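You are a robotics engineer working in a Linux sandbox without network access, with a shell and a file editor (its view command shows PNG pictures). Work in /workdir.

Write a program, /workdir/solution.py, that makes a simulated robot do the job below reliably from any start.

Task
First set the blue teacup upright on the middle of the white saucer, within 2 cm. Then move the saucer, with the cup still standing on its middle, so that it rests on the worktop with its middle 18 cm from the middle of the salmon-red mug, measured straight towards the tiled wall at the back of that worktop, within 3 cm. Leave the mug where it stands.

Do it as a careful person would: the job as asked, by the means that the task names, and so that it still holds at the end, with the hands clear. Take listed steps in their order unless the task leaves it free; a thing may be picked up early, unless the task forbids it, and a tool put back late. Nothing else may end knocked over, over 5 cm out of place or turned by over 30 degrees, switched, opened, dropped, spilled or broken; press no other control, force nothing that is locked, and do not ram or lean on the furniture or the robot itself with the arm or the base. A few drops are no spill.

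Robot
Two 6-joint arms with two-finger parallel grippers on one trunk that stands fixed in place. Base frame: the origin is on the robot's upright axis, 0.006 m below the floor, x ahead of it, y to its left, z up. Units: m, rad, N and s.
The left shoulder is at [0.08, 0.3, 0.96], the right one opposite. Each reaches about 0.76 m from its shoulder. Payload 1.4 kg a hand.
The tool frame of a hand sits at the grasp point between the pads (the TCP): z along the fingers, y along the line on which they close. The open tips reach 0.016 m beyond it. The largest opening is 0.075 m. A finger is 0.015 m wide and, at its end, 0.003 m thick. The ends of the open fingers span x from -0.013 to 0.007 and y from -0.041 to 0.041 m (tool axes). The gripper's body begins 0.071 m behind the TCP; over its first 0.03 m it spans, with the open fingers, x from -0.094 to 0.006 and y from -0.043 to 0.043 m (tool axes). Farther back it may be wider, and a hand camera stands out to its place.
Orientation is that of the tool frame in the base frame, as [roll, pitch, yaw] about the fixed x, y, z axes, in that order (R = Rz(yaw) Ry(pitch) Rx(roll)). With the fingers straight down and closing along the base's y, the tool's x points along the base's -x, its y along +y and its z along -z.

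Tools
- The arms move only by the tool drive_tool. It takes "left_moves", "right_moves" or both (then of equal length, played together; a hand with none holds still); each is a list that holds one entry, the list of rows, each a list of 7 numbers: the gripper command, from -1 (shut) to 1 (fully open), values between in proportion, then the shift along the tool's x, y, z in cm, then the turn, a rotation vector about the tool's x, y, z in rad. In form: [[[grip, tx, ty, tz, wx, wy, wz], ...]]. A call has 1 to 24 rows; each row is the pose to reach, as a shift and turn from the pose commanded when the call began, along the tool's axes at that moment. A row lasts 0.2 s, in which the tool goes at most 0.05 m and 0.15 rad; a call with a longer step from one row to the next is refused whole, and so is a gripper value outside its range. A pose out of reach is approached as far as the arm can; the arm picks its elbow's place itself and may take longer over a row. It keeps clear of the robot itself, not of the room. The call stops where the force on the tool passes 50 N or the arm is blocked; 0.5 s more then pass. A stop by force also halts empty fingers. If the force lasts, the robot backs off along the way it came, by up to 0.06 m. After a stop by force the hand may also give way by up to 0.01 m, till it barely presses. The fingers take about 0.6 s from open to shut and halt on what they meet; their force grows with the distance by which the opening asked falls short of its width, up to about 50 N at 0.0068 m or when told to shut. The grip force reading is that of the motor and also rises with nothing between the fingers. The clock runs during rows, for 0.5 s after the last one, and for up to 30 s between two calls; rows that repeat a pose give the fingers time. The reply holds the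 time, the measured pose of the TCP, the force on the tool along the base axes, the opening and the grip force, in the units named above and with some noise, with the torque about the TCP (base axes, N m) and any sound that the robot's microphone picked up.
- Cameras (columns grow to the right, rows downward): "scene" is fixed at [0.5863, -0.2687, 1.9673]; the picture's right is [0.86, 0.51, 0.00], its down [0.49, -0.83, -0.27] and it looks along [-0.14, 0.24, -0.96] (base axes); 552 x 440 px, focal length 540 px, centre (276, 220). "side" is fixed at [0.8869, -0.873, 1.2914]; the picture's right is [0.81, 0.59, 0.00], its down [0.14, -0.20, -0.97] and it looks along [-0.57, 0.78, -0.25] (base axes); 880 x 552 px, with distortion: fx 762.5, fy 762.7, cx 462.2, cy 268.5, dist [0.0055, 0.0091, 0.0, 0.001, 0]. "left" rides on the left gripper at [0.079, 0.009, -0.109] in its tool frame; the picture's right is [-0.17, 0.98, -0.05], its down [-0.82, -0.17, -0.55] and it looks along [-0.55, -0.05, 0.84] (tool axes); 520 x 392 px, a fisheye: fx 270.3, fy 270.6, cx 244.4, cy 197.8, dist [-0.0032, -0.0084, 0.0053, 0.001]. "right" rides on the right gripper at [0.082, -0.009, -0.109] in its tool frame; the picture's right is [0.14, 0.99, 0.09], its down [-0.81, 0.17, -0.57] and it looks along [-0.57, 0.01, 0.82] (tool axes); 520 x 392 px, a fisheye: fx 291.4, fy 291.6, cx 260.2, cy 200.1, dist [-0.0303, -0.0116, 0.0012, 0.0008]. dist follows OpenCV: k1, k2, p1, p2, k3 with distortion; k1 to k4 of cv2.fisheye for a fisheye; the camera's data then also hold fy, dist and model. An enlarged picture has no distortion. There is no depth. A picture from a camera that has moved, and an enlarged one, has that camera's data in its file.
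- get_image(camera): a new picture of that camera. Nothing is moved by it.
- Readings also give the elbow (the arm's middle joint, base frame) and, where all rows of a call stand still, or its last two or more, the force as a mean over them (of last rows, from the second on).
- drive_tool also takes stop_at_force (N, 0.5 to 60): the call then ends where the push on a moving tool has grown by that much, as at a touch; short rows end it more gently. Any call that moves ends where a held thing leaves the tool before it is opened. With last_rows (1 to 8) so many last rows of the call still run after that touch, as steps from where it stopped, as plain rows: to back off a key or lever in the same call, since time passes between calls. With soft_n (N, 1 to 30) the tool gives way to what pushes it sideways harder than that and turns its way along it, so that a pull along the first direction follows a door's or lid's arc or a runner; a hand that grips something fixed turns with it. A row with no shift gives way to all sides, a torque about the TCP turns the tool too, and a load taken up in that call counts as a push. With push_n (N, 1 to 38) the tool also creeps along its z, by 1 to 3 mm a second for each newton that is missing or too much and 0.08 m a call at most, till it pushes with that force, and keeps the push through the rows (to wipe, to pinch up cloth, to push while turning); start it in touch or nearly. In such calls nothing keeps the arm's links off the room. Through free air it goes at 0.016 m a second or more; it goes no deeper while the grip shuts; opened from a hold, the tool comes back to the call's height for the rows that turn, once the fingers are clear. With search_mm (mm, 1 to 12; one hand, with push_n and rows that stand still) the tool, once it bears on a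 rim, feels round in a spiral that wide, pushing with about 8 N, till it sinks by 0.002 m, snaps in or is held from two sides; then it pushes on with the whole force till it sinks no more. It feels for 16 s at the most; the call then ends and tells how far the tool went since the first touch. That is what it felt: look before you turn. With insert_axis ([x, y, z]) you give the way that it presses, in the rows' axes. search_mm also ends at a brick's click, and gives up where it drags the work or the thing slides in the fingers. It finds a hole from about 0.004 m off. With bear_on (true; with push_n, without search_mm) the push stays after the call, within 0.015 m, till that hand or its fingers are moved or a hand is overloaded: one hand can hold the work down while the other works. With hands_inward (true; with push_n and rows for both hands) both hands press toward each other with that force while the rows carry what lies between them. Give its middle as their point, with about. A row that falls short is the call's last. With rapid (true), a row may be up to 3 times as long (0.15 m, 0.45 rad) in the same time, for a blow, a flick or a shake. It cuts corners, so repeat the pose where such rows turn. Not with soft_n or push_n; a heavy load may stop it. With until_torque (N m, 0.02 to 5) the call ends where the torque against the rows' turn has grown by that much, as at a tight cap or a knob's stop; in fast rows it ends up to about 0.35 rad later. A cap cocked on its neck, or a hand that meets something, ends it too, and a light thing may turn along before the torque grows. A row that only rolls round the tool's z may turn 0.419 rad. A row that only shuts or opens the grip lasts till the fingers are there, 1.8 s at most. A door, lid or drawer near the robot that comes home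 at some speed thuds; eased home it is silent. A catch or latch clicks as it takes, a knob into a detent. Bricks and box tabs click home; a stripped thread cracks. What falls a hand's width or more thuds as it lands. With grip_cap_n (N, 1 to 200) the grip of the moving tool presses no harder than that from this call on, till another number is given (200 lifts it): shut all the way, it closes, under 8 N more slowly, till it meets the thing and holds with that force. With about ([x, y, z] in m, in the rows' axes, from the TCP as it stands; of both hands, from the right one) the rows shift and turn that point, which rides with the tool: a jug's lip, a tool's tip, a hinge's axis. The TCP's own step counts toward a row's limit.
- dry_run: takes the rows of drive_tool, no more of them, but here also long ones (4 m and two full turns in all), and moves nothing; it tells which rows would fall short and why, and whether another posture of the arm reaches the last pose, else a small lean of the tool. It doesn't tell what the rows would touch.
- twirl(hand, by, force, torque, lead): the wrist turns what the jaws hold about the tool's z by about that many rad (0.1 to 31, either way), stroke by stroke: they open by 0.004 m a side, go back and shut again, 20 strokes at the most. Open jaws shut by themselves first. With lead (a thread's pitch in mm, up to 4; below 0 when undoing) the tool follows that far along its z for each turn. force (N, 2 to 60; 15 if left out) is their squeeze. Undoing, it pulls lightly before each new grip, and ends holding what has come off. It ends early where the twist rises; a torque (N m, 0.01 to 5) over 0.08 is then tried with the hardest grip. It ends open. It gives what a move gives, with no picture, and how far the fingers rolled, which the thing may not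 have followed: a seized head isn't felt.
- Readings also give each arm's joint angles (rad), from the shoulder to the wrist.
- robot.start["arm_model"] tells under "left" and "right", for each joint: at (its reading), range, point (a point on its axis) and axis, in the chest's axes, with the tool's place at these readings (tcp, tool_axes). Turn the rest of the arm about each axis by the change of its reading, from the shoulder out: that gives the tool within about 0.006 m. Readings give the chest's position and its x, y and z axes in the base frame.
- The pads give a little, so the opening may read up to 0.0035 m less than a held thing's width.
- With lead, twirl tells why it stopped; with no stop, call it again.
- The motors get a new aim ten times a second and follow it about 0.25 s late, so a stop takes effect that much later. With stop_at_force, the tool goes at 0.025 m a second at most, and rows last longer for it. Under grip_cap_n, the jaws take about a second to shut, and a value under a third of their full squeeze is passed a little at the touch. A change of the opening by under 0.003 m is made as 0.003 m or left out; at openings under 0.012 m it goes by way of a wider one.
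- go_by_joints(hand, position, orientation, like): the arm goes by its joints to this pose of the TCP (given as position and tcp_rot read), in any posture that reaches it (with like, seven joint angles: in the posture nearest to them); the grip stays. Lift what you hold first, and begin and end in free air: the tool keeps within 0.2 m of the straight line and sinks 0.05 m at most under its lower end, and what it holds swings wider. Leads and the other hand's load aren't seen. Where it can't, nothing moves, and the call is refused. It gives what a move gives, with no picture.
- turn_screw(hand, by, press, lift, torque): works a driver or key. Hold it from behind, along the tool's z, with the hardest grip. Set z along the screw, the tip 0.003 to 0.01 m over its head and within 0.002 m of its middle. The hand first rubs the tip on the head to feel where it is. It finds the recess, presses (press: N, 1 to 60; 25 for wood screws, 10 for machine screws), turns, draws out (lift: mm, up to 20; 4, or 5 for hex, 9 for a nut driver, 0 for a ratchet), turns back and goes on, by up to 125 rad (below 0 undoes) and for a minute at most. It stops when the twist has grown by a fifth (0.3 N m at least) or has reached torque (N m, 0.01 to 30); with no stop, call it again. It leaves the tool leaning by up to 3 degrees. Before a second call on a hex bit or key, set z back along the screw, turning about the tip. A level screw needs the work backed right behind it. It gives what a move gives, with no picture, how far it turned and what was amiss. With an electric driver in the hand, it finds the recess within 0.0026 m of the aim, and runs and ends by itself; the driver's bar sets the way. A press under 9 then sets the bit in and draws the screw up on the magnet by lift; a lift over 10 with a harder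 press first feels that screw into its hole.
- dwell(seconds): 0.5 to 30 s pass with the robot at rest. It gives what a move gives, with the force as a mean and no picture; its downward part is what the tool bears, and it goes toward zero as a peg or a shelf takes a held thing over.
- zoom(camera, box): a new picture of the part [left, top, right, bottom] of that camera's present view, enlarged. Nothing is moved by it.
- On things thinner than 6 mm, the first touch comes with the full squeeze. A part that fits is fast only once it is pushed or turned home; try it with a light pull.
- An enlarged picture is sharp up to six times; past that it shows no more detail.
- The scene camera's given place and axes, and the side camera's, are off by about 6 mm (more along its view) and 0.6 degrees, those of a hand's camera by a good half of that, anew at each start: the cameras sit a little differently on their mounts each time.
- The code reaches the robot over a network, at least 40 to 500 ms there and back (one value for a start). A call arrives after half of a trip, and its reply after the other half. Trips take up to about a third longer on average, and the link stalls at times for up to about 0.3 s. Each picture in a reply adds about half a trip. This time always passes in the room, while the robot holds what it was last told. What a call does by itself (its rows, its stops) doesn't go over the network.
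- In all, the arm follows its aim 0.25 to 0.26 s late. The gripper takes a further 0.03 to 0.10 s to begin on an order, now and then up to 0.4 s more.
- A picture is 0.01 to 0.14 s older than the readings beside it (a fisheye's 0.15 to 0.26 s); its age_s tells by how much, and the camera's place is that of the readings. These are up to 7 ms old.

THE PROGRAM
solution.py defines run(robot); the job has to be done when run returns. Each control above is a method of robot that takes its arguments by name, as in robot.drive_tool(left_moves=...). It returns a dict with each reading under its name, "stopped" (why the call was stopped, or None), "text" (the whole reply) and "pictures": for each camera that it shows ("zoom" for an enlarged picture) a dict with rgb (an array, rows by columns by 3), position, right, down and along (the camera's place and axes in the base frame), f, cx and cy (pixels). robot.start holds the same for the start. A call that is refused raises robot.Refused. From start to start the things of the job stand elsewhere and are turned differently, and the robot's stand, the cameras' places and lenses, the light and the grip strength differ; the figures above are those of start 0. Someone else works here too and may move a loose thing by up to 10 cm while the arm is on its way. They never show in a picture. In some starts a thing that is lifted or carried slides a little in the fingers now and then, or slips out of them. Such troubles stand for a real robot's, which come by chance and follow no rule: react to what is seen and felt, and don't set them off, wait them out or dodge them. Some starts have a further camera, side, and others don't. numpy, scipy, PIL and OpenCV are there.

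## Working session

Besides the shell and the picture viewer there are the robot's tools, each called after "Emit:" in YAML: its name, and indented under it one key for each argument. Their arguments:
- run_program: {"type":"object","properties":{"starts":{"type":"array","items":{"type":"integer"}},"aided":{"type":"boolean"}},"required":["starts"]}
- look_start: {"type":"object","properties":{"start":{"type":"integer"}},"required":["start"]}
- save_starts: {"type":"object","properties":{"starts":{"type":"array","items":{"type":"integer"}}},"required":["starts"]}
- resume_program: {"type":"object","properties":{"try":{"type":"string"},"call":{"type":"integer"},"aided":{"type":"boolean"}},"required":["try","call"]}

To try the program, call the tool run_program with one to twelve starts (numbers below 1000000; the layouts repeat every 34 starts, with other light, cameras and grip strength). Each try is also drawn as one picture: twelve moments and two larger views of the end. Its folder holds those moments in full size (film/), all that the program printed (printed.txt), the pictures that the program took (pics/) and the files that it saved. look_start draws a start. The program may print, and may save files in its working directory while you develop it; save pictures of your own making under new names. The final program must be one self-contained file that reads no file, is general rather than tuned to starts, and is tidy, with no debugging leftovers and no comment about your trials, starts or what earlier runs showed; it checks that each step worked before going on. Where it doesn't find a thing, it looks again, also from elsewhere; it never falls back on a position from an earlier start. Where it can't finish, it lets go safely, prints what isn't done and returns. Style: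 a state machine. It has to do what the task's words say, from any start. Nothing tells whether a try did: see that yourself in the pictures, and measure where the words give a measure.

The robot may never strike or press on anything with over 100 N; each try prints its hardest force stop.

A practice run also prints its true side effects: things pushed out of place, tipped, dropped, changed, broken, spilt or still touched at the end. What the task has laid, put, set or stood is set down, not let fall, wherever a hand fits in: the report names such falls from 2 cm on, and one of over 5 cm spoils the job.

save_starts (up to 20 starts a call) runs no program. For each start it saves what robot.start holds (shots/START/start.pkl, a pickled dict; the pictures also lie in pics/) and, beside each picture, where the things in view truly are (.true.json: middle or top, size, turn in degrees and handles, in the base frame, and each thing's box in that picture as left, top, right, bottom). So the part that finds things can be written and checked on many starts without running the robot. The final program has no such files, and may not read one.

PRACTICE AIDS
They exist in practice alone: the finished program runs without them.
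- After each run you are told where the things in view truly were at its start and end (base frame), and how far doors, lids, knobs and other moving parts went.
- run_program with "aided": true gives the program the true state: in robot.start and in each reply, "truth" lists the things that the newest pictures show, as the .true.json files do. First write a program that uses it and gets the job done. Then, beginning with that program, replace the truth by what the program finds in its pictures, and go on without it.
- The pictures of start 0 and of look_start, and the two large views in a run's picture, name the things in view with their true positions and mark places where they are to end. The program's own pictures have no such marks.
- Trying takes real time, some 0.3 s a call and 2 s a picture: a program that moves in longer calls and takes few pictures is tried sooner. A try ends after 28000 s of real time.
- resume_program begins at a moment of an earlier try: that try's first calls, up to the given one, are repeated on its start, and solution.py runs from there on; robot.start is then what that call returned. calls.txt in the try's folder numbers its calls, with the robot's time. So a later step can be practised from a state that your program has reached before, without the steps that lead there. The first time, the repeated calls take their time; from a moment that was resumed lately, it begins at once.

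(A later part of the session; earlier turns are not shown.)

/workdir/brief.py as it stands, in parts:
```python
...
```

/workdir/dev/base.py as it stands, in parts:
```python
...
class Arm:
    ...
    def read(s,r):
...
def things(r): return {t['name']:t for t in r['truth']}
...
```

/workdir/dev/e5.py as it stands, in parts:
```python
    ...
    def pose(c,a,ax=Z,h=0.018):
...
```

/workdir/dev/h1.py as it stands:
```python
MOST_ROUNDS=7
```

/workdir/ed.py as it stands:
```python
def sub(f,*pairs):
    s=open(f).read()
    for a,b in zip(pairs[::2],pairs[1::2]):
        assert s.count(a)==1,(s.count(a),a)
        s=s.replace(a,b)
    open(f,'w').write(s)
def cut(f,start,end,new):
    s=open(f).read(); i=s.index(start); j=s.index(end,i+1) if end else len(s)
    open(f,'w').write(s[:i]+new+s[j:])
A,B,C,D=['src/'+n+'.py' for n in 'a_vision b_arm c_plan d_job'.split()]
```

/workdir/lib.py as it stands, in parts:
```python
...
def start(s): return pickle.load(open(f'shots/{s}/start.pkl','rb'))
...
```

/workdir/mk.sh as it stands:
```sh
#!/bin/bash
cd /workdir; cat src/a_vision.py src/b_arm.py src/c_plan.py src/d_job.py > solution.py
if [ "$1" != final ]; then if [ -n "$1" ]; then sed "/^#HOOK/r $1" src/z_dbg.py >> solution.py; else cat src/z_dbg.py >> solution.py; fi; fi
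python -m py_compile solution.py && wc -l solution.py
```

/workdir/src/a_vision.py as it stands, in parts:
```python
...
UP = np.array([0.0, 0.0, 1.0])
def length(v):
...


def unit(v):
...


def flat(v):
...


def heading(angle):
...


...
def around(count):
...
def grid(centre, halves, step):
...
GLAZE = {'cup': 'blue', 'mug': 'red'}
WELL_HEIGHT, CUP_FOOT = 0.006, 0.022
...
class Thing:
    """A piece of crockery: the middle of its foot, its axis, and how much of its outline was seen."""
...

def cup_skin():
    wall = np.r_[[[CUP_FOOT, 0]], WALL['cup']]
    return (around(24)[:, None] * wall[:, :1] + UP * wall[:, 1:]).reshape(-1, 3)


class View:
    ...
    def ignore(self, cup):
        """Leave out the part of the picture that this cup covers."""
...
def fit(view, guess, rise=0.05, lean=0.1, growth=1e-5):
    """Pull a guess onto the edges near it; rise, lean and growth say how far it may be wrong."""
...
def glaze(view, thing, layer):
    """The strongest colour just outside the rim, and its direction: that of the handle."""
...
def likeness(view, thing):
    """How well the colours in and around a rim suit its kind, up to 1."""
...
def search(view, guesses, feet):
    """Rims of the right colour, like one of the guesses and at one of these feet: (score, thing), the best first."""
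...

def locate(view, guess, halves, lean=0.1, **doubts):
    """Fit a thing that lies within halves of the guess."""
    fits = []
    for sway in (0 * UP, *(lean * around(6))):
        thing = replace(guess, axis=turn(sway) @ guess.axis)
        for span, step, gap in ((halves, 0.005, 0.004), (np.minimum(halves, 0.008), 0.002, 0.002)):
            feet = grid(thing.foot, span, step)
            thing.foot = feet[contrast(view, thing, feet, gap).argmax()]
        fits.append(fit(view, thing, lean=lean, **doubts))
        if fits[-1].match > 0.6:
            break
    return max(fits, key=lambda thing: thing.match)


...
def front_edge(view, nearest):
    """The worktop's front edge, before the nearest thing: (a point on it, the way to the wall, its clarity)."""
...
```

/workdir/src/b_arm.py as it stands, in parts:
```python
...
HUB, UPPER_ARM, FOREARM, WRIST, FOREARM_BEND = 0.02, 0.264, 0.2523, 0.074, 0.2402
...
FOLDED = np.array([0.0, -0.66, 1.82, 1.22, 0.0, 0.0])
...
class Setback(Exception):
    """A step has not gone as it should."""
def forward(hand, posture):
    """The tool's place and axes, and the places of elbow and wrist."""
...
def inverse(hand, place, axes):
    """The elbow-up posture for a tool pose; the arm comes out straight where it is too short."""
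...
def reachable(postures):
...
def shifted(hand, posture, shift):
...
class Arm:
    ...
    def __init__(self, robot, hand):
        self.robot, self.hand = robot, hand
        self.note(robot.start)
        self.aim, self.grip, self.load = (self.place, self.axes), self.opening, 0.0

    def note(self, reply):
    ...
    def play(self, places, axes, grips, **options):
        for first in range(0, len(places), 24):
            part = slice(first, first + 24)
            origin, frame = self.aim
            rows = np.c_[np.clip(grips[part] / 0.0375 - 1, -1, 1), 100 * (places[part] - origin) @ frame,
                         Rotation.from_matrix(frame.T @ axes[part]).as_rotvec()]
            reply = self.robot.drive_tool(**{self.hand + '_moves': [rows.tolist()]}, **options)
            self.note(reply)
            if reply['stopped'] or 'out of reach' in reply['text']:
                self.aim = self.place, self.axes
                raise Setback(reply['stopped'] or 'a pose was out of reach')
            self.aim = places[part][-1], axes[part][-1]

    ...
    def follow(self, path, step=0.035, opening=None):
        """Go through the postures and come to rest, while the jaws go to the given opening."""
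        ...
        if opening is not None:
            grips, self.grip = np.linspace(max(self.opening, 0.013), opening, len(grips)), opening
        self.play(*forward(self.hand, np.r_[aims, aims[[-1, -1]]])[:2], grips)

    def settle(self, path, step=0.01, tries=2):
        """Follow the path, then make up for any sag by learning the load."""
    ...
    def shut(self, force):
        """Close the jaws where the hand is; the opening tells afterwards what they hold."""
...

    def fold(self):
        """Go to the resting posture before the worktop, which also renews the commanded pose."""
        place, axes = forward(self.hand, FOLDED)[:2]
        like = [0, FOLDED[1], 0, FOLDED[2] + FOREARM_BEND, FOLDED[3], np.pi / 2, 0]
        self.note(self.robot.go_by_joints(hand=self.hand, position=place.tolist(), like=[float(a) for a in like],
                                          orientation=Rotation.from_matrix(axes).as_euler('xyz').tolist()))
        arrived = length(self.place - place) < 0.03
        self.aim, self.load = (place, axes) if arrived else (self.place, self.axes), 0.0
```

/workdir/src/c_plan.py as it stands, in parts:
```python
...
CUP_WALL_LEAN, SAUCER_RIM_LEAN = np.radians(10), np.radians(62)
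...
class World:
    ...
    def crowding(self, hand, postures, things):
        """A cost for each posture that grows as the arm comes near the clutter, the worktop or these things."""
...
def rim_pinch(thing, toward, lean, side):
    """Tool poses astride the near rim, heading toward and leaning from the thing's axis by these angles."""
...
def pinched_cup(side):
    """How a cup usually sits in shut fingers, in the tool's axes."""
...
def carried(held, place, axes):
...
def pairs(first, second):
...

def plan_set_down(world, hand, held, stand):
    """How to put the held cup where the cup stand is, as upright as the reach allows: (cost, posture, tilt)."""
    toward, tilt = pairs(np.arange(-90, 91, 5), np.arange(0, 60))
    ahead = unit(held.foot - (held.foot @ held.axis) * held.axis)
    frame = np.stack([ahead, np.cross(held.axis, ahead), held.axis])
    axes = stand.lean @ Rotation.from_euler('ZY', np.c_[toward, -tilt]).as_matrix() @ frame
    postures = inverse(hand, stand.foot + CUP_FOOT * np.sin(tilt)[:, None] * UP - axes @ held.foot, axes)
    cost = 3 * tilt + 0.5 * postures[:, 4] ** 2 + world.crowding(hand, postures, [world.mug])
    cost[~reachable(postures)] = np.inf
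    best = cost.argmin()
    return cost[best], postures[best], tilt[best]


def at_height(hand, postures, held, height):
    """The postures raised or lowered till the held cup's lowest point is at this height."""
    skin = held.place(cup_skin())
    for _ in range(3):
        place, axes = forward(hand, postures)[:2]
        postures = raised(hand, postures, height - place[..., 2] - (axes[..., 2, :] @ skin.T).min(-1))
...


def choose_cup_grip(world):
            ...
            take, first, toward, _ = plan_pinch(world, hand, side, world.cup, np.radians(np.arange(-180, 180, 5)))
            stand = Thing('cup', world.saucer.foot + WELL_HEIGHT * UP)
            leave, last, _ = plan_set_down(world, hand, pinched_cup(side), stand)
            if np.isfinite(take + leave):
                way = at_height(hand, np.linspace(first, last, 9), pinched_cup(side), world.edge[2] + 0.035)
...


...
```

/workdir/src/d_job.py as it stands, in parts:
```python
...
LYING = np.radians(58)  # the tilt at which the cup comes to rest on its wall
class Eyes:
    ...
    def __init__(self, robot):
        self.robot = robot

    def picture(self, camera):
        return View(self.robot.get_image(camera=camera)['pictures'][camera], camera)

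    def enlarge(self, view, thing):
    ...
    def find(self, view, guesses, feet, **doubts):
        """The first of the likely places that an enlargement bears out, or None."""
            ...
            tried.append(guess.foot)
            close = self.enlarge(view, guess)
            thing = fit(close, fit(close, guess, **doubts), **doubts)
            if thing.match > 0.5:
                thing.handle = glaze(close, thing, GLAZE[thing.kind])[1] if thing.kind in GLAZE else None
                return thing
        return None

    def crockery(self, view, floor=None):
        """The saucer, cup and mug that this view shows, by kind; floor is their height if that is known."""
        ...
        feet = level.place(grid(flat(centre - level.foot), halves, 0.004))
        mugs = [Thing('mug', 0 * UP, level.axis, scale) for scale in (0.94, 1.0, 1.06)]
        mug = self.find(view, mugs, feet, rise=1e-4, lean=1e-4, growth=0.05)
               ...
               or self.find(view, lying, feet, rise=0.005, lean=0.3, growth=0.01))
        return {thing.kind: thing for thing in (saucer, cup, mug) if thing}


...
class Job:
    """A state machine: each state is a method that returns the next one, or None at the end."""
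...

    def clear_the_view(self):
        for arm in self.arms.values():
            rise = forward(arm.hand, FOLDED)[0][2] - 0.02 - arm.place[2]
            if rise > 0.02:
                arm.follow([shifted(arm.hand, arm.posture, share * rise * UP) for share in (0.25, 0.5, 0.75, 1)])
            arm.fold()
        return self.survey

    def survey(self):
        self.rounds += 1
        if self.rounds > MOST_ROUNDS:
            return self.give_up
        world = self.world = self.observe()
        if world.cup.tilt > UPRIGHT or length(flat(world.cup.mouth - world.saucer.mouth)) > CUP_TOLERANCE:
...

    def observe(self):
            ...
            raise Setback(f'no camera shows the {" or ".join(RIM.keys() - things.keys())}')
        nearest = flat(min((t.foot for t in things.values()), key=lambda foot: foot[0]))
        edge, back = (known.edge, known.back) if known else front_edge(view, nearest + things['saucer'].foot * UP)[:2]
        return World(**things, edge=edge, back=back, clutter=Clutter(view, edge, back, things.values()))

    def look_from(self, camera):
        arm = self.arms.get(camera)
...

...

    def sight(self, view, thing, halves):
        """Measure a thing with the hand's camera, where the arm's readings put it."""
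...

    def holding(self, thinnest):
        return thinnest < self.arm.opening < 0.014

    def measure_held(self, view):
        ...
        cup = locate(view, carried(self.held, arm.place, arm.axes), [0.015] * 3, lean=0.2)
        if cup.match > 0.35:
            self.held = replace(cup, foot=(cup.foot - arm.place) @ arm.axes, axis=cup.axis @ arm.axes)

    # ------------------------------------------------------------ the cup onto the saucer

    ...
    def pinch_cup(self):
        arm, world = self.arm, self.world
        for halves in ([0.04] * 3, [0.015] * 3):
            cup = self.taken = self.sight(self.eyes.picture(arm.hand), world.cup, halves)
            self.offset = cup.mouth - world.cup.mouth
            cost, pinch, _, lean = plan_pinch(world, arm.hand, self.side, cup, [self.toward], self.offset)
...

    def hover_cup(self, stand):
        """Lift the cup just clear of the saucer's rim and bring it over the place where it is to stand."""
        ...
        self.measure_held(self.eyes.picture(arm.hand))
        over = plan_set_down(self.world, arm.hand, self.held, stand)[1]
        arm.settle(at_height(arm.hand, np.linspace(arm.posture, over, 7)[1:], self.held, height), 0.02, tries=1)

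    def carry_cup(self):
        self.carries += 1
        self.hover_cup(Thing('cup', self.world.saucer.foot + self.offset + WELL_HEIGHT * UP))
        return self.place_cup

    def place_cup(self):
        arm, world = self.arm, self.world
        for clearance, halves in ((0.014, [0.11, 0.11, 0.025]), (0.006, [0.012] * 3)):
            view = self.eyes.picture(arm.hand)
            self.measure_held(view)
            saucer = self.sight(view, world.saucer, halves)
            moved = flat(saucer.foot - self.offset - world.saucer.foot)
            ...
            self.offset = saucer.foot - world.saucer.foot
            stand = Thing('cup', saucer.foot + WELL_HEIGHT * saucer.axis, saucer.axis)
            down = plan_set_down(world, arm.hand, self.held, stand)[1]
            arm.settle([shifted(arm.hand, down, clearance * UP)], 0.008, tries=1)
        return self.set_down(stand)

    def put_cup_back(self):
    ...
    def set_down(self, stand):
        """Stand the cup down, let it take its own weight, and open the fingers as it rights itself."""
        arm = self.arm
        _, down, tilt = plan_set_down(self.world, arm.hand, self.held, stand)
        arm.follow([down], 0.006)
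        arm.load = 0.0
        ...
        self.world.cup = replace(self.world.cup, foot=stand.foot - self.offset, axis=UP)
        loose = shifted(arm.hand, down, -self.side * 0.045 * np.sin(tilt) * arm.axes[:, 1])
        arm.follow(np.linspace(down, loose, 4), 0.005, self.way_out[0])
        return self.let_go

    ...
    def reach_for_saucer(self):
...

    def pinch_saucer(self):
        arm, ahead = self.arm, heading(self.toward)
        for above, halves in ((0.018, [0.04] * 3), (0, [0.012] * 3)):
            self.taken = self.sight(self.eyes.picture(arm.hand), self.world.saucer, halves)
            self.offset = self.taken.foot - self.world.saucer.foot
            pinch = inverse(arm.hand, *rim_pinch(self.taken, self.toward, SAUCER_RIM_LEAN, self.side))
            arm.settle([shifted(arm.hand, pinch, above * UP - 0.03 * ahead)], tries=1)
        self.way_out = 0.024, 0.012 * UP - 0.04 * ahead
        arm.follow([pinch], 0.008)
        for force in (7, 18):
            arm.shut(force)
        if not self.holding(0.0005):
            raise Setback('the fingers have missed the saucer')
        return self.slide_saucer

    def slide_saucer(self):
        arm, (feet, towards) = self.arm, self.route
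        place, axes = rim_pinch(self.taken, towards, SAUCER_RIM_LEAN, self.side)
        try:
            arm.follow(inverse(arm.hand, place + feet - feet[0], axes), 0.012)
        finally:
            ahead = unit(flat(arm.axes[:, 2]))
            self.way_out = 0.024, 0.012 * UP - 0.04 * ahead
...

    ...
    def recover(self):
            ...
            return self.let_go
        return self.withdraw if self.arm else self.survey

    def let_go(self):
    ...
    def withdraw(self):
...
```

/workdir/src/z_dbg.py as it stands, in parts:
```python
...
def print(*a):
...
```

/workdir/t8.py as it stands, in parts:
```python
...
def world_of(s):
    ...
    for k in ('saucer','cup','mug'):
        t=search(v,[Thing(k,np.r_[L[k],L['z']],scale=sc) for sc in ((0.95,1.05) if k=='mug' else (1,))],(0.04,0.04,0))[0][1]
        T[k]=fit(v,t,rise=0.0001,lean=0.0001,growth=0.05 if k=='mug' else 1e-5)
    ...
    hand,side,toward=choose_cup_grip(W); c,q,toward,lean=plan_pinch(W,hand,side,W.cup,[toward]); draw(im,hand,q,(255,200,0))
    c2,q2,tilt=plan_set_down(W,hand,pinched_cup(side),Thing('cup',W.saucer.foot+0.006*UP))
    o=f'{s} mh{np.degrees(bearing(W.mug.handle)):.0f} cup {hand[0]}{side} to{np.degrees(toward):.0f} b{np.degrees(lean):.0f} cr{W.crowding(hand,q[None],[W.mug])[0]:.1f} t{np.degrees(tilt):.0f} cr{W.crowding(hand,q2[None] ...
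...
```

```bash
cd /workdir && python - <<'EOF'
from ed import *
sub(A,"""def locate(""",'''def borne_out(view, thing):
    """The fitted thing, now with its handle, if its outline and its colours are right; else None."""
    if thing.match < 0.5 or likeness(view, thing) < 0.3:
        return None
    return replace(thing, handle=glaze(view, thing, GLAZE[thing.kind])[1]) if thing.kind in GLAZE else thing


def locate(''',
"""def cup_skin():""","""def cup_on(saucer):
    return Thing('cup', saucer.foot + WELL_HEIGHT * saucer.axis, saucer.axis)


def cup_skin():""")
sub(B,"""        self.aim, self.grip, self.load = (self.place, self.axes), self.opening, 0.0
""","""        self.aim, self.grip, self.load, self.folded = (self.place, self.axes), self.opening, 0.0, False
""",
"""        for first in range(0, len(places), 24):
""","""        self.folded = False
        for first in range(0, len(places), 24):
""")
cut(B,"    def fold(self):",None,'''    def fold(self):
        """Go up and to the resting posture before the worktop, which also renews the commanded pose."""
        place, axes = forward(self.hand, FOLDED)[:2]
        rise = place[2] - 0.02 - self.place[2]
        if rise > 0.02:
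            self.follow([shifted(self.hand, self.posture, share * rise * UP) for share in (0.25, 0.5, 0.75, 1)])
        like = np.array([0, FOLDED[1], 0, FOLDED[2] + FOREARM_BEND, FOLDED[3], np.pi / 2, 0])
        try:
            self.note(self.robot.go_by_joints(hand=self.hand, position=place.tolist(), like=like.tolist(),
                                              orientation=Rotation.from_matrix(axes).as_euler('xyz').tolist()))
            self.aim = (place, axes) if length(self.place - place) < 0.03 else (self.place, self.axes)
        except self.robot.Refused:
            self.follow([FOLDED])
        self.load, self.folded = 0.0, True
''')
cut(C,"def plan_set_down(","def at_height(",'''def plan_set_down(world, hand, held, stand):
    """How to put the held cup on its stand, as upright as the reach allows.

    Gives the cost, the posture in which it touches down, that in which it has righted itself, and the tilt between.
    """
    toward, tilt = pairs(np.arange(-90, 91, 5), np.arange(0, 60))
    ahead = unit(held.foot - (held.foot @ held.axis) * held.axis)
    frame = np.stack([ahead, np.cross(held.axis, ahead), held.axis])
    axes = stand.lean @ Rotation.from_euler('ZY', np.c_[toward, -tilt]).as_matrix() @ frame
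    place = stand.foot + CUP_FOOT * np.sin(tilt)[:, None] * UP - axes @ held.foot
    down, righted = inverse(hand, place, axes), inverse(hand, place + 0.05 * tilt[:, None] * (axes @ ahead), axes)
    cost = 3 * tilt + 0.5 * down[:, 4] ** 2 + world.crowding(hand, down, [world.mug])
    cost[~(reachable(down) & reachable(righted))] = np.inf
    best = cost.argmin()
    return cost[best], down[best], righted[best], tilt[best]


''')
sub(C,"""            stand = Thing('cup', world.saucer.foot + WELL_HEIGHT * UP)
            leave, last, _ = plan_set_down(world, hand, pinched_cup(side), stand)
""","""            leave, last = plan_set_down(world, hand, pinched_cup(side), cup_on(world.saucer))[:2]
""")
sub(D,"""        self.robot = robot

    def picture""","""        self.robot = robot
        self.close = None  # the last enlargement

    def picture""",
"""            close = self.enlarge(view, guess)
            thing = fit(close, fit(close, guess, **doubts), **doubts)
            if thing.match > 0.5:
                thing.handle = glaze(close, thing, GLAZE[thing.kind])[1] if thing.kind in GLAZE else None
                return thing
""","""            close = self.close = self.enlarge(view, guess)
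            thing = borne_out(close, fit(close, fit(close, guess, **doubts), **doubts))
            if thing:
                return thing
""")
cut(D,"        mugs = [Thing('mug'","        return {thing.kind",'''        cup = self.find_cup(view, saucer, level.axis, feet)
        if cup:
            view.ignore(cup)
        mugs = [Thing('mug', 0 * UP, level.axis, scale) for scale in (0.94, 1.0, 1.06)]
        mug = self.find(view, mugs, feet, rise=1e-4, lean=1e-4, growth=0.05)
''')
sub(D,"""    def crockery(""",'''    def find_cup(self, view, saucer, up, feet):
        """The cup on the saucer that was just enlarged, else standing or lying anywhere, or None."""
        upright = dict(rise=0.002, lean=0.01, growth=0.01)
        lying = [Thing('cup', 0.02 * UP, np.cos(LYING) * UP + np.sin(LYING) * way) for way in around(12)]
        return (saucer and borne_out(self.close, locate(self.close, cup_on(saucer), (0.04, 0.04, 0), **upright))
                or self.find(view, [Thing('cup', 0 * UP, up)], feet, **upright)
                or self.find(view, lying, feet, rise=0.005, lean=0.3, growth=0.01))

    def crockery(''')
cut(D,"    def clear_the_view(","        world = self.world = self.observe()",'''    def clear_the_view(self):
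        self.rounds += 1
        if self.rounds > MOST_ROUNDS:
            return self.give_up
        for arm in self.arms.values():
            if not arm.folded:
                arm.fold()
        return self.survey

    def survey(self):
''')
sub(D,"""        nearest = flat(min((t.foot for t in things.values()), key=lambda foot: foot[0]))
        edge, back = (known.edge, known.back) if known else front_edge(view, nearest + things['saucer'].foot * UP)[:2]
""","""        edge, back = (known.edge, known.back) if known else self.find_worktop(view, things)
""",
"""    def look_from(""","""    def find_worktop(self, view, things):
        nearest = min((thing.foot for thing in things.values()), key=lambda foot: foot[0])
        edge, back, clarity = front_edge(view, flat(nearest) + things['saucer'].foot * UP)
        if clarity < 0.09:
            raise Setback("the worktop's front edge is not to be seen")
        return edge, back

    def look_from(""")
cut(D,"    def sight(","    def holding(",'''    def sight(self, view, expected, halves):
        """Measure a thing with the hand's camera, where the arm's readings put it."""
        seen = locate(view, replace(expected, scale=1.0), halves)
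        if seen.match < 0.38 or seen.axis @ expected.axis < np.cos(np.radians(25)):
            raise Setback(f'the {seen.kind} is not where it was')
        return seen

''')
sub(D,"""        if cup.match > 0.35:
            self.held = replace(cup, foot=(cup.foot - arm.place) @ arm.axes, axis=cup.axis @ arm.axes)
""","""        if cup.match > 0.35:
            self.held = replace(cup, foot=(cup.foot - arm.place) @ arm.axes, axis=cup.axis @ arm.axes)
        view.ignore(carried(self.held, arm.place, arm.axes))
""",
"""        arm, world = self.arm, self.world
        for halves in ([0.04] * 3, [0.015] * 3):
            cup = self.taken = self.sight(self.eyes.picture(arm.hand), world.cup, halves)
""","""        arm, world, cup = self.arm, self.world, self.world.cup
        for halves in ([0.04] * 3, [0.015] * 3):
            cup = self.taken = self.sight(self.eyes.picture(arm.hand), cup, halves)
""",
"""        over = plan_set_down(self.world, arm.hand, self.held, stand)[1]
""","""        over = self.way_down(stand)[0]
""",
"""    def hover_cup(""","""    def way_down(self, stand):
        cost, *way = plan_set_down(self.world, self.arm.hand, self.held, stand)
        if not np.isfinite(cost):
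            raise Setback('the place for the cup is out of reach')
        return way

    def hover_cup(""",
"""        self.hover_cup(Thing('cup', self.world.saucer.foot + self.offset + WELL_HEIGHT * UP))
""","""        self.hover_cup(cup_on(Thing('saucer', self.world.saucer.foot + self.offset)))
""",
"""        for clearance, halves in ((0.014, [0.11, 0.11, 0.025]), (0.006, [0.012] * 3)):
""","""        saucer = Thing('saucer', world.saucer.foot + self.offset)
        for clearance, halves in ((0.014, [0.11, 0.11, 0.025]), (0.006, [0.012] * 3)):
""",
"self.sight(view, world.saucer, halves)","self.sight(view, saucer, halves)",
"""            stand = Thing('cup', saucer.foot + WELL_HEIGHT * saucer.axis, saucer.axis)
            down = plan_set_down(world, arm.hand, self.held, stand)[1]
            arm.settle([shifted(arm.hand, down, clearance * UP)], 0.008, tries=1)
        return self.set_down(stand)
""","""            arm.settle([shifted(arm.hand, self.way_down(cup_on(saucer))[0], clearance * UP)], 0.008, tries=1)
        return self.set_down(cup_on(saucer))
""",
"""        _, down, tilt = plan_set_down(self.world, arm.hand, self.held, stand)
""","""        down, righted, tilt = self.way_down(stand)
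""",
"""        loose = shifted(arm.hand, down, -self.side * 0.045 * np.sin(tilt) * arm.axes[:, 1])
        arm.follow(np.linspace(down, loose, 4), 0.005, self.way_out[0])
""","""        arm.follow(np.linspace(down, righted, 4), 0.005, np.clip(0.008 + 0.022 * np.tan(tilt), 0.013, 0.04))
""")
cut(D,"    def pinch_saucer(","    def slide_saucer(",'''    def pinch_saucer(self):
        arm, world, cup, ahead = self.arm, self.world, self.world.cup, heading(self.toward)
        for above, halves in ((0.018, [0.04] * 3), (0, [0.012] * 3)):
            view = self.eyes.picture(arm.hand)
            cup = self.sight(view, cup, halves)
            view.ignore(cup)
            beneath = Thing('saucer', world.saucer.foot + cup.foot - world.cup.foot, cup.axis)
            self.taken = self.sight(view, beneath, [0.012] * 3)
            self.offset = self.taken.foot - world.saucer.foot
            pinch = inverse(arm.hand, *rim_pinch(self.taken, self.toward, SAUCER_RIM_LEAN, self.side))
            arm.settle([shifted(arm.hand, pinch, above * UP - 0.03 * ahead)], tries=1)
        self.way_out = 0.024, 0.012 * UP - 0.04 * ahead
        arm.follow([pinch], 0.008)
        arm.follow([pinch] * 2, 0.008, 0.006)
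        arm.shut(18)
        if not self.holding(0.0005):
            raise Setback('the fingers have missed the saucer')
        if length(flat(self.sight(self.eyes.picture(arm.hand), cup, [0.035, 0.035, 0.01]).foot - cup.foot)) > 0.015:
            raise Setback('the cup has shifted on the saucer')
        return self.slide_saucer

''')
sub(D,"return self.withdraw if self.arm else self.survey","return self.withdraw if self.arm else self.clear_the_view",
"""        arm.fold()
        return self.survey


def run""","""        return self.clear_the_view


def run""")
sub(B,"np.linspace(max(self.opening, 0.013), opening, len(grips))","np.linspace(max(self.opening, 0.013), opening, len(grips))")
sub('t8.py',"""        t=search(v,[Thing(k,np.r_[L[k],L['z']],scale=sc) for sc in ((0.95,1.05) if k=='mug' else (1,))],(0.04,0.04,0))[0][1]""",
"""        t=search(v,[Thing(k,0*UP,scale=sc) for sc in ((0.95,1.05) if k=='mug' else (1,))],grid(np.r_[L[k],L['z']],(0.04,0.04,0),0.004))[0][1]""",
"c2,q2,tilt=","c2,q2,_,tilt=")
EOF
./mk.sh dev/h1.py; python t8.py 21 2 27 31 | tail -4
```

```text
1087 solution.py
21 mh96 cup r1 to35 b34 cr0.4 t0 cr0.0 | r1 -10>60 cr5.8 e0.60 sg0.012 0.6s
2 mh84 cup r-1 to-10 b33 cr0.1 t0 cr0.0 | r1 30>60 cr0.0 e1.20 sg0.005 0.5s
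27 mh90 cup r-1 to10 b35 cr0.0 t0 cr0.0 | r1 30>60 cr0.0 e0.77 sg0.003 0.5s
31 mh90 cup r-1 to10 b26 cr0.0 t0 cr0.0 | r-1 20>50 cr0.0 e0.96 sg0.002 0.5s
```

Emit:
run_program:
  starts: [26,1,23,14]
  aided: true

```text
start 26: the program ran to its end; ended at 169 s after 105 calls; force stops 0; side effects: none; picture: runs/014_start26/film.png
truly, at the start (base frame, m): teacup middle [0.676, -0.037, 0.945], turned -98.0 degrees; saucer middle [0.529, 0.037, 0.924], turned -84.0 degrees; deep worktop top [0.851, 0.046, 0.914], turned -94.0 degrees; mug middle [0.523, 0.214, 0.961], turned 86.0 degrees; lid middle [0.598, 0.341, 1.008], turned -92.0 degrees; spice jar middle [0.598, 0.341, 0.964], turned -92.0 degrees; teaspoon middle [0.599, -0.349, 0.921], turned 23.0 degrees; juice glass middle [0.641, -0.528, 0.955], turned -121.0 degrees; top drawer unit drawer middle [0.511, -0.263, 0.783], slid to 0.0 (shut 0.0, open 0.475); oven temperature dial middle [0.491, -0.726, 0.817], turned to 0.0 degrees (shut 0.0, open 270.0)
truly, at the end (base frame, m): teacup middle [0.71, 0.171, 0.951], turned -74.0 degrees; saucer middle [0.704, 0.181, 0.924], turned -79.0 degrees; deep worktop top [0.851, 0.046, 0.914], turned -94.0 degrees; mug middle [0.523, 0.214, 0.961], turned 86.0 degrees; lid middle [0.598, 0.341, 1.008], turned -92.0 degrees; spice jar middle [0.598, 0.341, 0.964], turned -92.0 degrees; top drawer unit drawer middle [0.511, -0.263, 0.783], slid to 0.0 (shut 0.0, open 0.475); trivet middle [0.595, -0.19, 0.923], turned -86.0 degrees; teaspoon middle [0.599, -0.349, 0.921], turned 23.0 degrees
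truly, parts that move: top drawer unit drawer slides from 0 (shut) to 475 (open) mm: 0 at the start, 0 to 0 on the way, 0 at the end; oven temperature dial turns from 0 (shut) to 270 (open) degrees: 0 at the start, 0 to 0 on the way, 0 at the end; second drawer unit drawer slides from 0 (shut) to 475 (open) mm: 0 at the start, 0 to 0 on the way, 0 at the end

start 1: the program ran to its end; ended at 91 s after 53 calls; force stops 0; side effects: none; picture: runs/014_start1/film.png
truly, at the start (base frame, m): teacup middle [0.646, -0.166, 0.942], turned -106.0 degrees; saucer middle [0.517, -0.26, 0.921], turned 96.0 degrees; deep worktop top [0.893, -0.079, 0.911], turned -91.0 degrees; olive oil bottle middle [0.524, 0.182, 1.055], turned 81.0 degrees; mug middle [0.478, -0.009, 0.96], turned 89.0 degrees; top drawer unit drawer middle [0.571, -0.408, 0.78], slid to 0.0 (shut 0.0, open 0.475); spice jar middle [0.585, -0.471, 0.961], turned -161.0 degrees; lid middle [0.585, -0.471, 1.006], turned -161.0 degrees; left crockery cupboard door middle [0.382, 0.391, 0.512], turned to 0.0 degrees (shut 0.0, open 108.0); lid middle [0.524, 0.182, 1.193], turned 81.0 degrees; second drawer unit drawer middle [0.571, -0.408, 0.636], slid to 0.0 (shut 0.0, open 0.475); trivet middle [0.689, -0.373, 0.92], turned -95.0 degrees; right crockery cupboard door middle [0.378, 0.062, 0.512], turned to 0.0 degrees (shut 0.0, open 108.0)
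truly, at the end (base frame, m): teacup middle [0.673, -0.036, 0.948], turned -23.0 degrees; saucer middle [0.66, -0.033, 0.921], turned 156.0 degrees; deep worktop top [0.893, -0.079, 0.911], turned -91.0 degrees; olive oil bottle middle [0.524, 0.182, 1.055], turned 81.0 degrees; lid middle [0.524, 0.182, 1.193], turned 81.0 degrees; mug middle [0.478, -0.009, 0.96], turned 89.0 degrees; lid middle [0.585, -0.471, 1.006], turned -161.0 degrees; spice jar middle [0.585, -0.471, 0.961], turned -161.0 degrees
truly, parts that move: top drawer unit drawer slides from 0 (shut) to 475 (open) mm: 0 at the start, 0 to 0 on the way, 0 at the end; left crockery cupboard door turns from 0 (shut) to 108 (open) degrees: 0 at the start, 0 to 0 on the way, 0 at the end; second drawer unit drawer slides from 0 (shut) to 475 (open) mm: 0 at the start, 0 to 0 on the way, 0 at the end; right crockery cupboard door turns from 0 (shut) to 108 (open) degrees: 0 at the start, 0 to 0 on the way, 0 at the end

start 23: the program ran to its end; ended at 277 s after 157 calls; force stops 0; side effects: none; picture: runs/014_start23/film.png
truly, at the start (base frame, m): teacup middle [0.728, -0.051, 0.94], turned -82.0 degrees; saucer middle [0.56, 0.049, 0.919], turned 169.0 degrees; deep worktop top [0.865, 0.041, 0.91], turned -83.0 degrees; top drawer unit drawer middle [0.589, -0.326, 0.778], slid to 0.0 (shut 0.0, open 0.475); mug middle [0.446, 0.243, 0.958], turned 97.0 degrees; trivet middle [0.659, -0.268, 0.918], turned -74.0 degrees; second drawer unit drawer middle [0.589, -0.326, 0.635], slid to 0.0 (shut 0.0, open 0.475)
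truly, at the end (base frame, m): teacup middle [0.639, 0.233, 0.947], turned -97.0 degrees; saucer middle [0.646, 0.245, 0.919], turned -165.0 degrees; deep worktop top [0.865, 0.041, 0.91], turned -83.0 degrees; mug middle [0.446, 0.243, 0.958], turned 97.0 degrees; top drawer unit drawer middle [0.589, -0.326, 0.778], slid to 0.0 (shut 0.0, open 0.475); trivet middle [0.659, -0.268, 0.918], turned -74.0 degrees
truly, parts that move: top drawer unit drawer slides from 0 (shut) to 475 (open) mm: 0 at the start, 0 to 0 on the way, 0 at the end; second drawer unit drawer slides from 0 (shut) to 475 (open) mm: 0 at the start, 0 to 0 on the way, 0 at the end

start 14: the program ran to its end; ended at 98 s after 53 calls; force stops 0; side effects: none; picture: runs/014_start14/film.png
truly, at the start (base frame, m): teacup middle [0.741, -0.053, 0.948], turned -100.0 degrees; saucer middle [0.494, -0.103, 0.927], turned 53.0 degrees; deep worktop top [0.895, -0.044, 0.917], turned -85.0 degrees; top drawer unit drawer middle [0.604, -0.4, 0.786], slid to 0.0 (shut 0.0, open 0.475); mug middle [0.441, 0.18, 0.965], turned 95.0 degrees; trivet middle [0.69, -0.36, 0.926], turned -32.0 degrees; second drawer unit drawer middle [0.604, -0.4, 0.642], slid to 0.0 (shut 0.0, open 0.475)
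truly, at the end (base frame, m): teacup middle [0.639, 0.171, 0.954], turned -39.0 degrees; saucer middle [0.629, 0.174, 0.927], turned 92.0 degrees; deep worktop top [0.895, -0.044, 0.917], turned -85.0 degrees; mug middle [0.441, 0.18, 0.965], turned 95.0 degrees
truly, parts that move: top drawer unit drawer slides from 0 (shut) to 475 (open) mm: 0 at the start, 0 to 0 on the way, 0 at the end; second drawer unit drawer slides from 0 (shut) to 475 (open) mm: 0 at the start, 0 to 0 on the way, 0 at the end
```

```bash
cd /workdir && python brief.py 014; for s in 26 23; do grep -B2 -A1 shut18 runs/014_start$s/log.txt | cut -c1-150; done
```

```text
014_start1 |sv s.00 c.19 c.83 m.60 
   c(r,-1,0) c.86 c.79 b20 o0.0047 |ca c.63 |pl c.68 s.65 c.67 s.61 |sv s.97 c.90 m.63 
   s(r,-1,0) c.77 s.68 c.76 s.62 b58 o0.002 c.37 |sv s.97 c.92 m.61 !Done !END cup [1 2] t0 saucer [ 2 -1] t=89.1
014_start14 |sv s.00 c.10 c.91 m.73 
   c(r,1,30) c.86 c.83 b52 o0.0053 |ca c.75 |pl c.78 s.56 c.78 s.54 |sv s.00 c.87 m.73 
   s(r,1,30) c.75 s.61 c.63 s.62 b66 o0.0026 c.49 |sv s.88 c.94 m.74 !Done !END cup [0 5] t0 saucer [ 7 -3] t=96.7
014_start23 |sv s.00 c.15 c.82 m.73 
   c(l,1,-20) c.63 c.70 b42 o0.0057 |ca c.54 |pl c.61 s.61 !place_cup: the saucer has been moved |ca c.62 |pl c.67 s.64 c.70 s.54 |sv s.00 c.97 m.71 
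   s(r,1,40) c.77 s.67 c.81 s.67 b62 o0.0022 c.45 !pinch_saucer: the cup has shifted on the saucer |sv s.00 c.99 m.71 
   s(r,1,40) c.77 s.69 c.76 s.67 b62 o0.0024 c.48 |sv s.00 c.97 m.72 
   c(l,1,15) c.78 c.77 b22 o0.0044 |ca c.63 |pl c.68 s.62 c.66 s.61 |sv s.00 c.95 m.73 
   s(r,1,60) c.78 s.68 c.56 s.68 b62 o0.0022 c.52 !pinch_saucer: the cup has shifted on the saucer |sv s.00 c.94 m.70 
   c(l,1,15) c.80 c.74 b25 o0.0046 |ca c.73 |pl c.71 s.61 c.70 s.61 |sv s.00 c.94 m.70 !Not done: the saucer is not in its place behind the mug. !END cup [-5  1] t0 saucer [19 -1] t=274.8
014_start26 |sv s.00 c.17 c.81 m.80 
   c(l,-1,-40) c.86 c.77 b44 o0.0036 |ca c.70 |pl c.76 s.67 c.81 s.68 |sv s.00 c.92 m.80 
   s(r,1,40) c.76 s.68 c.75 s.65 b65 o0.001 c.70 !pinch_saucer: the cup has shifted on the saucer |sv s.00 c.92 m.82 
   c(l,-1,-40) c.80 c.79 b14 o0.004 |ca c.72 |pl c.71 s.64 c.71 s.62 |sv s.00 c.94 m.80 
   s(r,1,40) c.80 s.69 c.74 s.58 b65 o0.0013 c.41 |sv s.00 c.93 m.81 !Done !END cup [2 2] t0 saucer [ 3 -1] t=168.0
  45 go [471 -13 948] err[ 0 -1 -1] b65 e2.01 L0.0 o0.0267 T[528  38 951]y-79t0 S[529  37 924]y-84t0
  46 go [471 -13 947] err[ 0 -1 -1] b65 e2.01 L0.0 o0.0063 T[528  38 951]y-79t0 S[529  37 924]y-84t0
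  47 shut18 [472 -12 950] o0.001 T[553  37 951]y-81t4 S[532  37 926]y-85t4
  48 fit cup [543  37 937] ax[ 2. -2.] s1.000 m0.70
--
  93 go [482 -17 947] err[ 0 -1 -2] b65 e1.99 L0.0 o0.0264 T[541  35 951]y-83t0 S[542  33 924]y-88t0
  94 go [483 -17 947] err[ 0 -1 -2] b65 e1.98 L0.0 o0.0076 T[541  35 951]y-83t0 S[542  33 924]y-88t0
  95 shut18 [484 -16 949] o0.0013 T[547  36 952]y-84t3 S[543  34 925]y-88t3
  96 fit cup [543  23 937] ax[ 0. -1.] s1.000 m0.49
  47 go [516 -10 926] err[-2  0 -1] b62 e1.83 L0.0 o0.0251 T[557  52 947]y-91t0 S[560  49 919]y169t0
  48 go [517 -10 927] err[0 0 0] b62 e1.82 L0.0 o0.0059 T[557  52 947]y-91t0 S[560  49 919]y169t0
  49 shut18 [519  -9 930] o0.0022 T[584  51 947]y-94t4 S[563  49 922]y168t4
  50 fit cup [590  44 913] ax[ 4. -5.] s1.000 m0.43
--
  64 go [518 -10 927] err[-1 -1  0] b62 e1.82 L0.0 o0.0271 T[574  51 947]y-91t0 S[563  49 919]y168t0
  65 go [519 -10 927] err[-1 -1  0] b62 e1.82 L0.0 o0.009 T[574  51 947]y-91t0 S[563  49 919]y168t0
  66 shut18 [520 -10 929] o0.0024 T[586  49 947]y-93t3 S[565  49 921]y167t3
  67 fit cup [596  47 910] ax[ 5. -3.] s1.000 m0.41
--
  116 go [621 173 929] err[ 0 -1  0] b62 e0.42 L-0.3 o0.0271 T[639 247 947]y-79t0 S[643 245 919]y-163t0
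  117 go [622 173 928] err[ 1 -1 -1] b62 e0.40 L-0.3 o0.0079 T[639 247 947]y-79t0 S[643 245 919]y-163t0
  118 shut18 [623 174 933] o0.0022 T[666 253 947]y-81t3 S[646 245 921]y-165t3
  119 fit cup [670 250 914] ax[ 6. -1.] s1.000 m0.50
```

View /workdir/v/a.png

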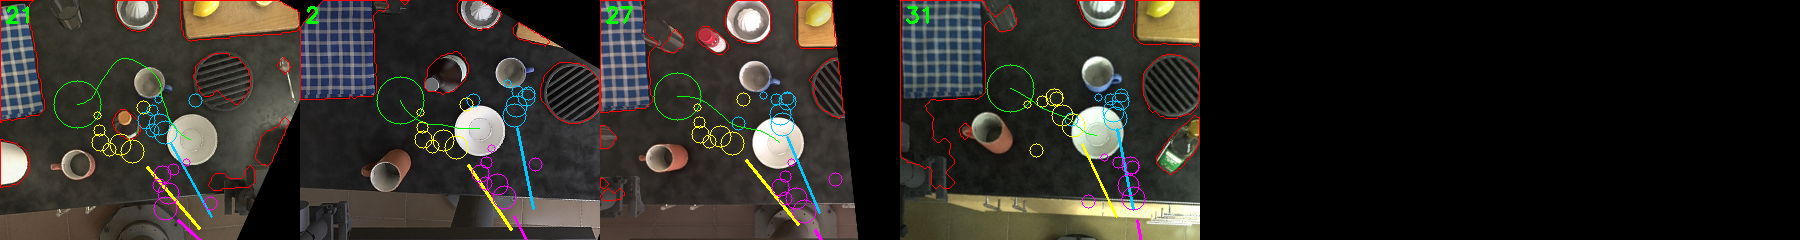

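```bash
cd /workdir && cat > kick.py <<'EOF'
import glob,re,sys,numpy as np
for D in sorted(sum([glob.glob(f'runs/{p}*') for p in sys.argv[1:]],[])):
    try: L=open(D+'/log.txt').read().split('\n')
    except: continue
    st=None;o=[]
    for l in L:
        if l.startswith('=='):
            p=st; st=l.split()[1]
            if st=='pinch_saucer': o=[l[l.index('('):]]
            if st=='withdraw' and o: print(D[5:],*o); o=[]
        m=re.search(r'T\[(.*?)\]y(\S+)t(\d+) S\[(.*?)\]y(\S+)t(\d+)',l)
        if m and o:
            T,S=[np.array(m.group(i).split(),int) for i in (1,4)]
            s=f"{(T-S)[0]},{(T-S)[1]}t{m.group(6)}"
            if s!=o[-1].split(':')[-1] or 'shut' in l: o.append(('shut:' if 'shut' in l else st[:2]+':')+s)
EOF
python kick.py 009 010 014; grep -n -i "cup\|saucer" runs/014_start23/printed.txt | head
```

```text
009_start10 ('right', -1, 30) pi:-3,2t0 shut:-3,3t3 shut:-3,3t3 sl:-3,1t4 le:-4,1t0
010_start0 ('right', -1, 20) pi:1,2t0 shut:1,1t2 shut:1,1t2 sl:0,3t3 le:0,3t0
010_start1 ('right', -1, 0)
010_start1 ('right', -1, 0) pi:1,1t0
010_start1 ('right', -1, 0) pi:1,1t0
010_start1 ('right', -1, 0)
010_start1 ('right', -1, 0)
010_start20 ('right', 1, 30) pi:-2,3t0 shut:0,2t1 shut:0,2t1 sl:-1,2t2 le:-1,3t0
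010_start23 ('right', 1, 40) pi:-6,4t0 shut:21,-2t3 shut:21,-2t3 sl:21,4t2 le:15,3t0
010_start26 ('right', 1, 40) pi:-3,-2t0 shut:21,-1t4 shut:21,-1t4 sl:21,3t4 le:18,2t0
010_start38 ('right', 1, 30) pi:-1,0t0 shut:-1,0t3 shut:-1,0t3 sl:-1,-1t3 le:-1,0t0
014_start1 ('right', -1, 0) pi:0,1t0 shut:0,1t2 sl:1,1t5 le:1,2t0
014_start14 ('right', 1, 30) pi:3,3t0 shut:2,3t2 sl:1,5t4 le:0,5t0
014_start23 ('right', 1, 40) pi:-3,3t0 shut:21,2t4 le:11,2t0
014_start23 ('right', 1, 40) pi:11,2t0 shut:21,0t3 sl:18,11t2 le:15,9t0
014_start23 ('right', 1, 60) pi:-4,2t0 shut:20,8t3 le:16,6t0
014_start26 ('right', 1, 40) pi:-1,1t0 shut:21,0t4 le:16,0t0
014_start26 ('right', 1, 40) pi:-1,2t0 shut:4,2t3 sl:2,2t2 le:2,2t0
```

```bash
cd /workdir && cat > solution.py <<'EOF'
import numpy as np
from scipy.spatial.transform import Rotation as R
def run(robot):
    A=R.from_euler('xyz',robot.start['right_tcp_rot']).as_matrix()
    def go(o,d=(0,0,0),n=1):
        d=np.array(d)/10@A
        r=robot.drive_tool(right_moves=[[[o/0.0375-1,*(d*(i+1)/n),0,0,0] for i in range(n)]],grip_cap_n=200)
        T={t['name']:t for t in r.get('truth') or []}
        print(o,r['clock'],r['right_position'],r['right_opening'],r['right_grasp_force'],*[(np.round(np.array(T[n]['centre'])*1000).astype(int).tolist(),T[n]['tilt'],T[n]['foot_top_z']) for n in ('teacup','saucer') if n in T])
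    go(0.013)
    for i in range(5): go(0.013,(0,0,3),2)
    go(0.013,(0,0,-12),4)
    go(0.0)
    go(0.013)
EOF
```

```text
(no output)
```

Emit:
resume_program:
  try: "014_start23"
  call: 47
  aided: true

```text
start 23: the program ran to its end; ended at 93 s after 9 calls; force stops 0; side effects: the hand isn't clear of saucer; picture: runs/015_start23/film.png
truly, at the start (base frame, m): teacup middle [0.728, -0.051, 0.94], turned -82.0 degrees; saucer middle [0.56, 0.049, 0.919], turned 169.0 degrees; deep worktop top [0.865, 0.041, 0.91], turned -83.0 degrees; top drawer unit drawer middle [0.589, -0.326, 0.778], slid to 0.0 (shut 0.0, open 0.475); mug middle [0.446, 0.243, 0.958], turned 97.0 degrees; trivet middle [0.659, -0.268, 0.918], turned -74.0 degrees; second drawer unit drawer middle [0.589, -0.326, 0.635], slid to 0.0 (shut 0.0, open 0.475)
truly, at the end (base frame, m): teacup middle [0.578, 0.041, 0.947], turned -87.0 degrees; saucer middle [0.563, 0.049, 0.919], turned 168.0 degrees; deep worktop top [0.865, 0.041, 0.91], turned -83.0 degrees; mug middle [0.446, 0.243, 0.958], turned 97.0 degrees; trivet middle [0.659, -0.268, 0.918], turned -74.0 degrees; potato masher middle [0.789, 0.14, 1.026], turned 38.0 degrees; top drawer unit drawer middle [0.589, -0.326, 0.778], slid to 0.0 (shut 0.0, open 0.475); lemon middle [0.887, -0.122, 0.954], turned -71.0 degrees; lemon juicer middle [0.904, 0.042, 0.946], turned -51.0 degrees; tumbler middle [0.795, 0.328, 0.955], turned -54.0 degrees; second drawer unit drawer middle [0.589, -0.326, 0.635], slid to 0.0 (shut 0.0, open 0.475); wooden board middle [0.9, -0.237, 0.918], turned -101.0 degrees
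truly, parts that move: top drawer unit drawer slides from 0 (shut) to 475 (open) mm: 0 at the start, 0 to 0 on the way, 0 at the end; second drawer unit drawer slides from 0 (shut) to 475 (open) mm: 0 at the start, 0 to 0 on the way, 0 at the end
0.013 83.4 [0.5155, -0.0101, 0.925] 0.013 0.0 ([557, 39, 947], 0, [0.916, 0.978]) ([560, 49, 919], 0, [0.909, 0.93])
0.013 84.7 [0.5155, -0.0093, 0.9253] 0.013 0.0 ([557, 39, 947], 0, [0.916, 0.978]) ([560, 49, 919], 0, [0.909, 0.93])
0.013 85.9 [0.516, -0.0094, 0.9255] 0.013 0.2 ([557, 39, 947], 0, [0.916, 0.978]) ([560, 49, 919], 0, [0.909, 0.93])
0.013 87.1 [0.5159, -0.0092, 0.9252] 0.013 0.0 ([557, 39, 947], 0, [0.916, 0.978]) ([560, 49, 919], 0, [0.909, 0.93])
0.013 88.2 [0.5157, -0.0095, 0.9256] 0.013 0.0 ([557, 39, 947], 0, [0.916, 0.978]) ([560, 49, 919], 0, [0.909, 0.93])
0.013 89.4 [0.5152, -0.01, 0.9272] 0.013 0.1 ([557, 39, 947], 0, [0.916, 0.978]) ([560, 49, 919], 0, [0.909, 0.93])
0.013 91.0 [0.5169, -0.0084, 0.9303] 0.013 0.2 ([557, 39, 947], 0, [0.916, 0.978]) ([560, 49, 919], 0, [0.909, 0.929])
0.0 92.0 [0.5185, -0.0071, 0.9324] 0.002 53.7 ([586, 40, 948], 5, [0.912, 0.983]) ([564, 50, 922], 5, [0.904, 0.94])
0.013 93.2 [0.5179, -0.0078, 0.9307] 0.013 0.0 ([578, 41, 947], 0, [0.916, 0.978]) ([563, 49, 919], 0, [0.909, 0.93])
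```

```bash
cd /workdir && grep -n "^==" runs/014_start23/log.txt | head -12; cat > dev/h2.py <<'EOF'
def _go(s):
    global SAUCER_RIM_LEAN
    s.clear_the_view(); s.world=s.observe()
    for hand,side,to,lean in (('right',-1,30,62),('left',1,-30,62),('right',1,40,72)):
        SAUCER_RIM_LEAN=np.radians(lean)
        globals()['plan_slide']=lambda w:(hand,side,w.saucer.foot[None],np.radians([to]))
        s.reach_for_saucer()
        try: s.pinch_saucer()
        except Setback as e: print(e)
        s.let_go(); s.withdraw(); s.clear_the_view(); st=s.survey()
        if st==s.reach_for_cup:
            while st!=s.reach_for_saucer: st=st()
Job.run=_go
EOF
./mk.sh dev/h2.py
```

```text
2:== survey call 3 t=5.0 
19:== reach_for_cup call 7 t=5.0 
21:== pinch_cup call 9 t=16.4 ('left', 1, -20)
30:== carry_cup call 17 t=29.7 
42:== place_cup call 22 t=40.0 
46:== carry_cup call 23 t=40.0 
50:== place_cup call 26 t=44.9 
66:== let_go call 33 t=55.5 
69:== withdraw call 35 t=59.5 
71:== survey call 37 t=64.5 
79:== reach_for_saucer call 40 t=64.5 
81:== pinch_saucer call 42 t=75.2 ('right', 1, 40)
1099 solution.py
```

Emit:
resume_program:
  try: "014_start23"
  call: 37
  aided: true

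```text
start 23: the program ran to its end; ended at 182 s after 71 calls; force stops 0; side effects: mug tipped; mug was pushed out of place; mug was to be left alone; picture: runs/016_start23/film.png
truly, at the start (base frame, m): teacup middle [0.728, -0.051, 0.94], turned -82.0 degrees; saucer middle [0.56, 0.049, 0.919], turned 169.0 degrees; deep worktop top [0.865, 0.041, 0.91], turned -83.0 degrees; top drawer unit drawer middle [0.589, -0.326, 0.778], slid to 0.0 (shut 0.0, open 0.475); mug middle [0.446, 0.243, 0.958], turned 97.0 degrees; trivet middle [0.659, -0.268, 0.918], turned -74.0 degrees; second drawer unit drawer middle [0.589, -0.326, 0.635], slid to 0.0 (shut 0.0, open 0.475)
truly, at the end (base frame, m): teacup middle [0.559, 0.041, 0.947], turned -85.0 degrees; saucer middle [0.562, 0.049, 0.919], turned 170.0 degrees; deep worktop top [0.865, 0.041, 0.91], turned -83.0 degrees; mug middle [0.533, 0.321, 0.941], turned 129.0 degrees; top drawer unit drawer middle [0.589, -0.326, 0.778], slid to 0.0 (shut 0.0, open 0.475); trivet middle [0.659, -0.268, 0.918], turned -74.0 degrees
truly, parts that move: top drawer unit drawer slides from 0 (shut) to 475 (open) mm: 0 at the start, 0 to 0 on the way, 0 at the end; second drawer unit drawer slides from 0 (shut) to 475 (open) mm: 0 at the start, 0 to 0 on the way, 0 at the end; right crockery cupboard door turns from 0 (shut) to 108 (open) degrees: 0 at the start, 0 to 0 on the way, 0 at the end
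```

```bash
cd /workdir && python brief.py 016; python kick.py 016; tail -3 runs/016*/log.txt
```

```text
016_start23 s.00 c.99 m.71 
   s(r,-1,30) c.62 s.67 c.67 s.58 b62 o0.0022 c.05 !the cup has shifted on the saucer |sv s.00 c.00 m.71 
   c(l,-1,-40) c.71 c.68 b11 o0.0055 |ca c.67 |pl c.68 s.64 c.68 s.60 |sv s.00 c.00 m.71 
   s(l,1,-30) c.59 s.69 c.51 s.69 b64 o0.0022 c.38 |sv s.00 c.00 m.16 m.18 m.12 !CRASH !END cup [-4  5] t0 saucer [-123 -370] t=178.8
016_start23 ('right', -1, 30) pi:-3,3t0 shut:-1,17t3 le:-1,17t0
016_start23 ('left', 1, -30) pi:-3,4t0 pi:-4,4t0 shut:-4,4t2 le:-4,5t0
<run_path>.Setback: no camera shows the mug

!! END cup [-4  5] t0 saucer [-123 -370] t=178.8
```

```bash
cd /workdir && cat > solution.py <<'EOF'
import numpy as np
from scipy.spatial.transform import Rotation as R
def run(robot):
    A=R.from_euler('xyz',robot.start['right_tcp_rot']).as_matrix()
    def show(o,r):
        T={t['name']:t for t in r.get('truth') or []}
        print(o,r.get('clock'),r.get('right_position'),r.get('right_opening'),r.get('right_grasp_force'),*[(np.round(np.array(T[n]['centre'])*1000).astype(int).tolist(),T[n]['tilt']) for n in ('teacup','saucer') if n in T])
    def go(o,d=(0,0,0),n=1,w=(0,0,0)):
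        d=np.r_[np.array(d)/10@A,w]
        show(o,robot.drive_tool(right_moves=[[[o/0.0375-1,*(d*(k+1)/n)] for k in range(n)]],grip_cap_n=200))
    go(0.014)
    for i in range(3): go(0.014,(0,0,9),3)
    go(0.0)
    go(0.0,(0,0,-15),4)
    go(0.0,(0,0,-15),4)
    go(0.0,(0,0,-15),4)
    go(0.0,(0,0,15),4,(0,0,0.15))
    go(0.0,(0,0,0),6,(0,0,-0.3))
    go(0.014)
EOF
```

```text
(no output)
```

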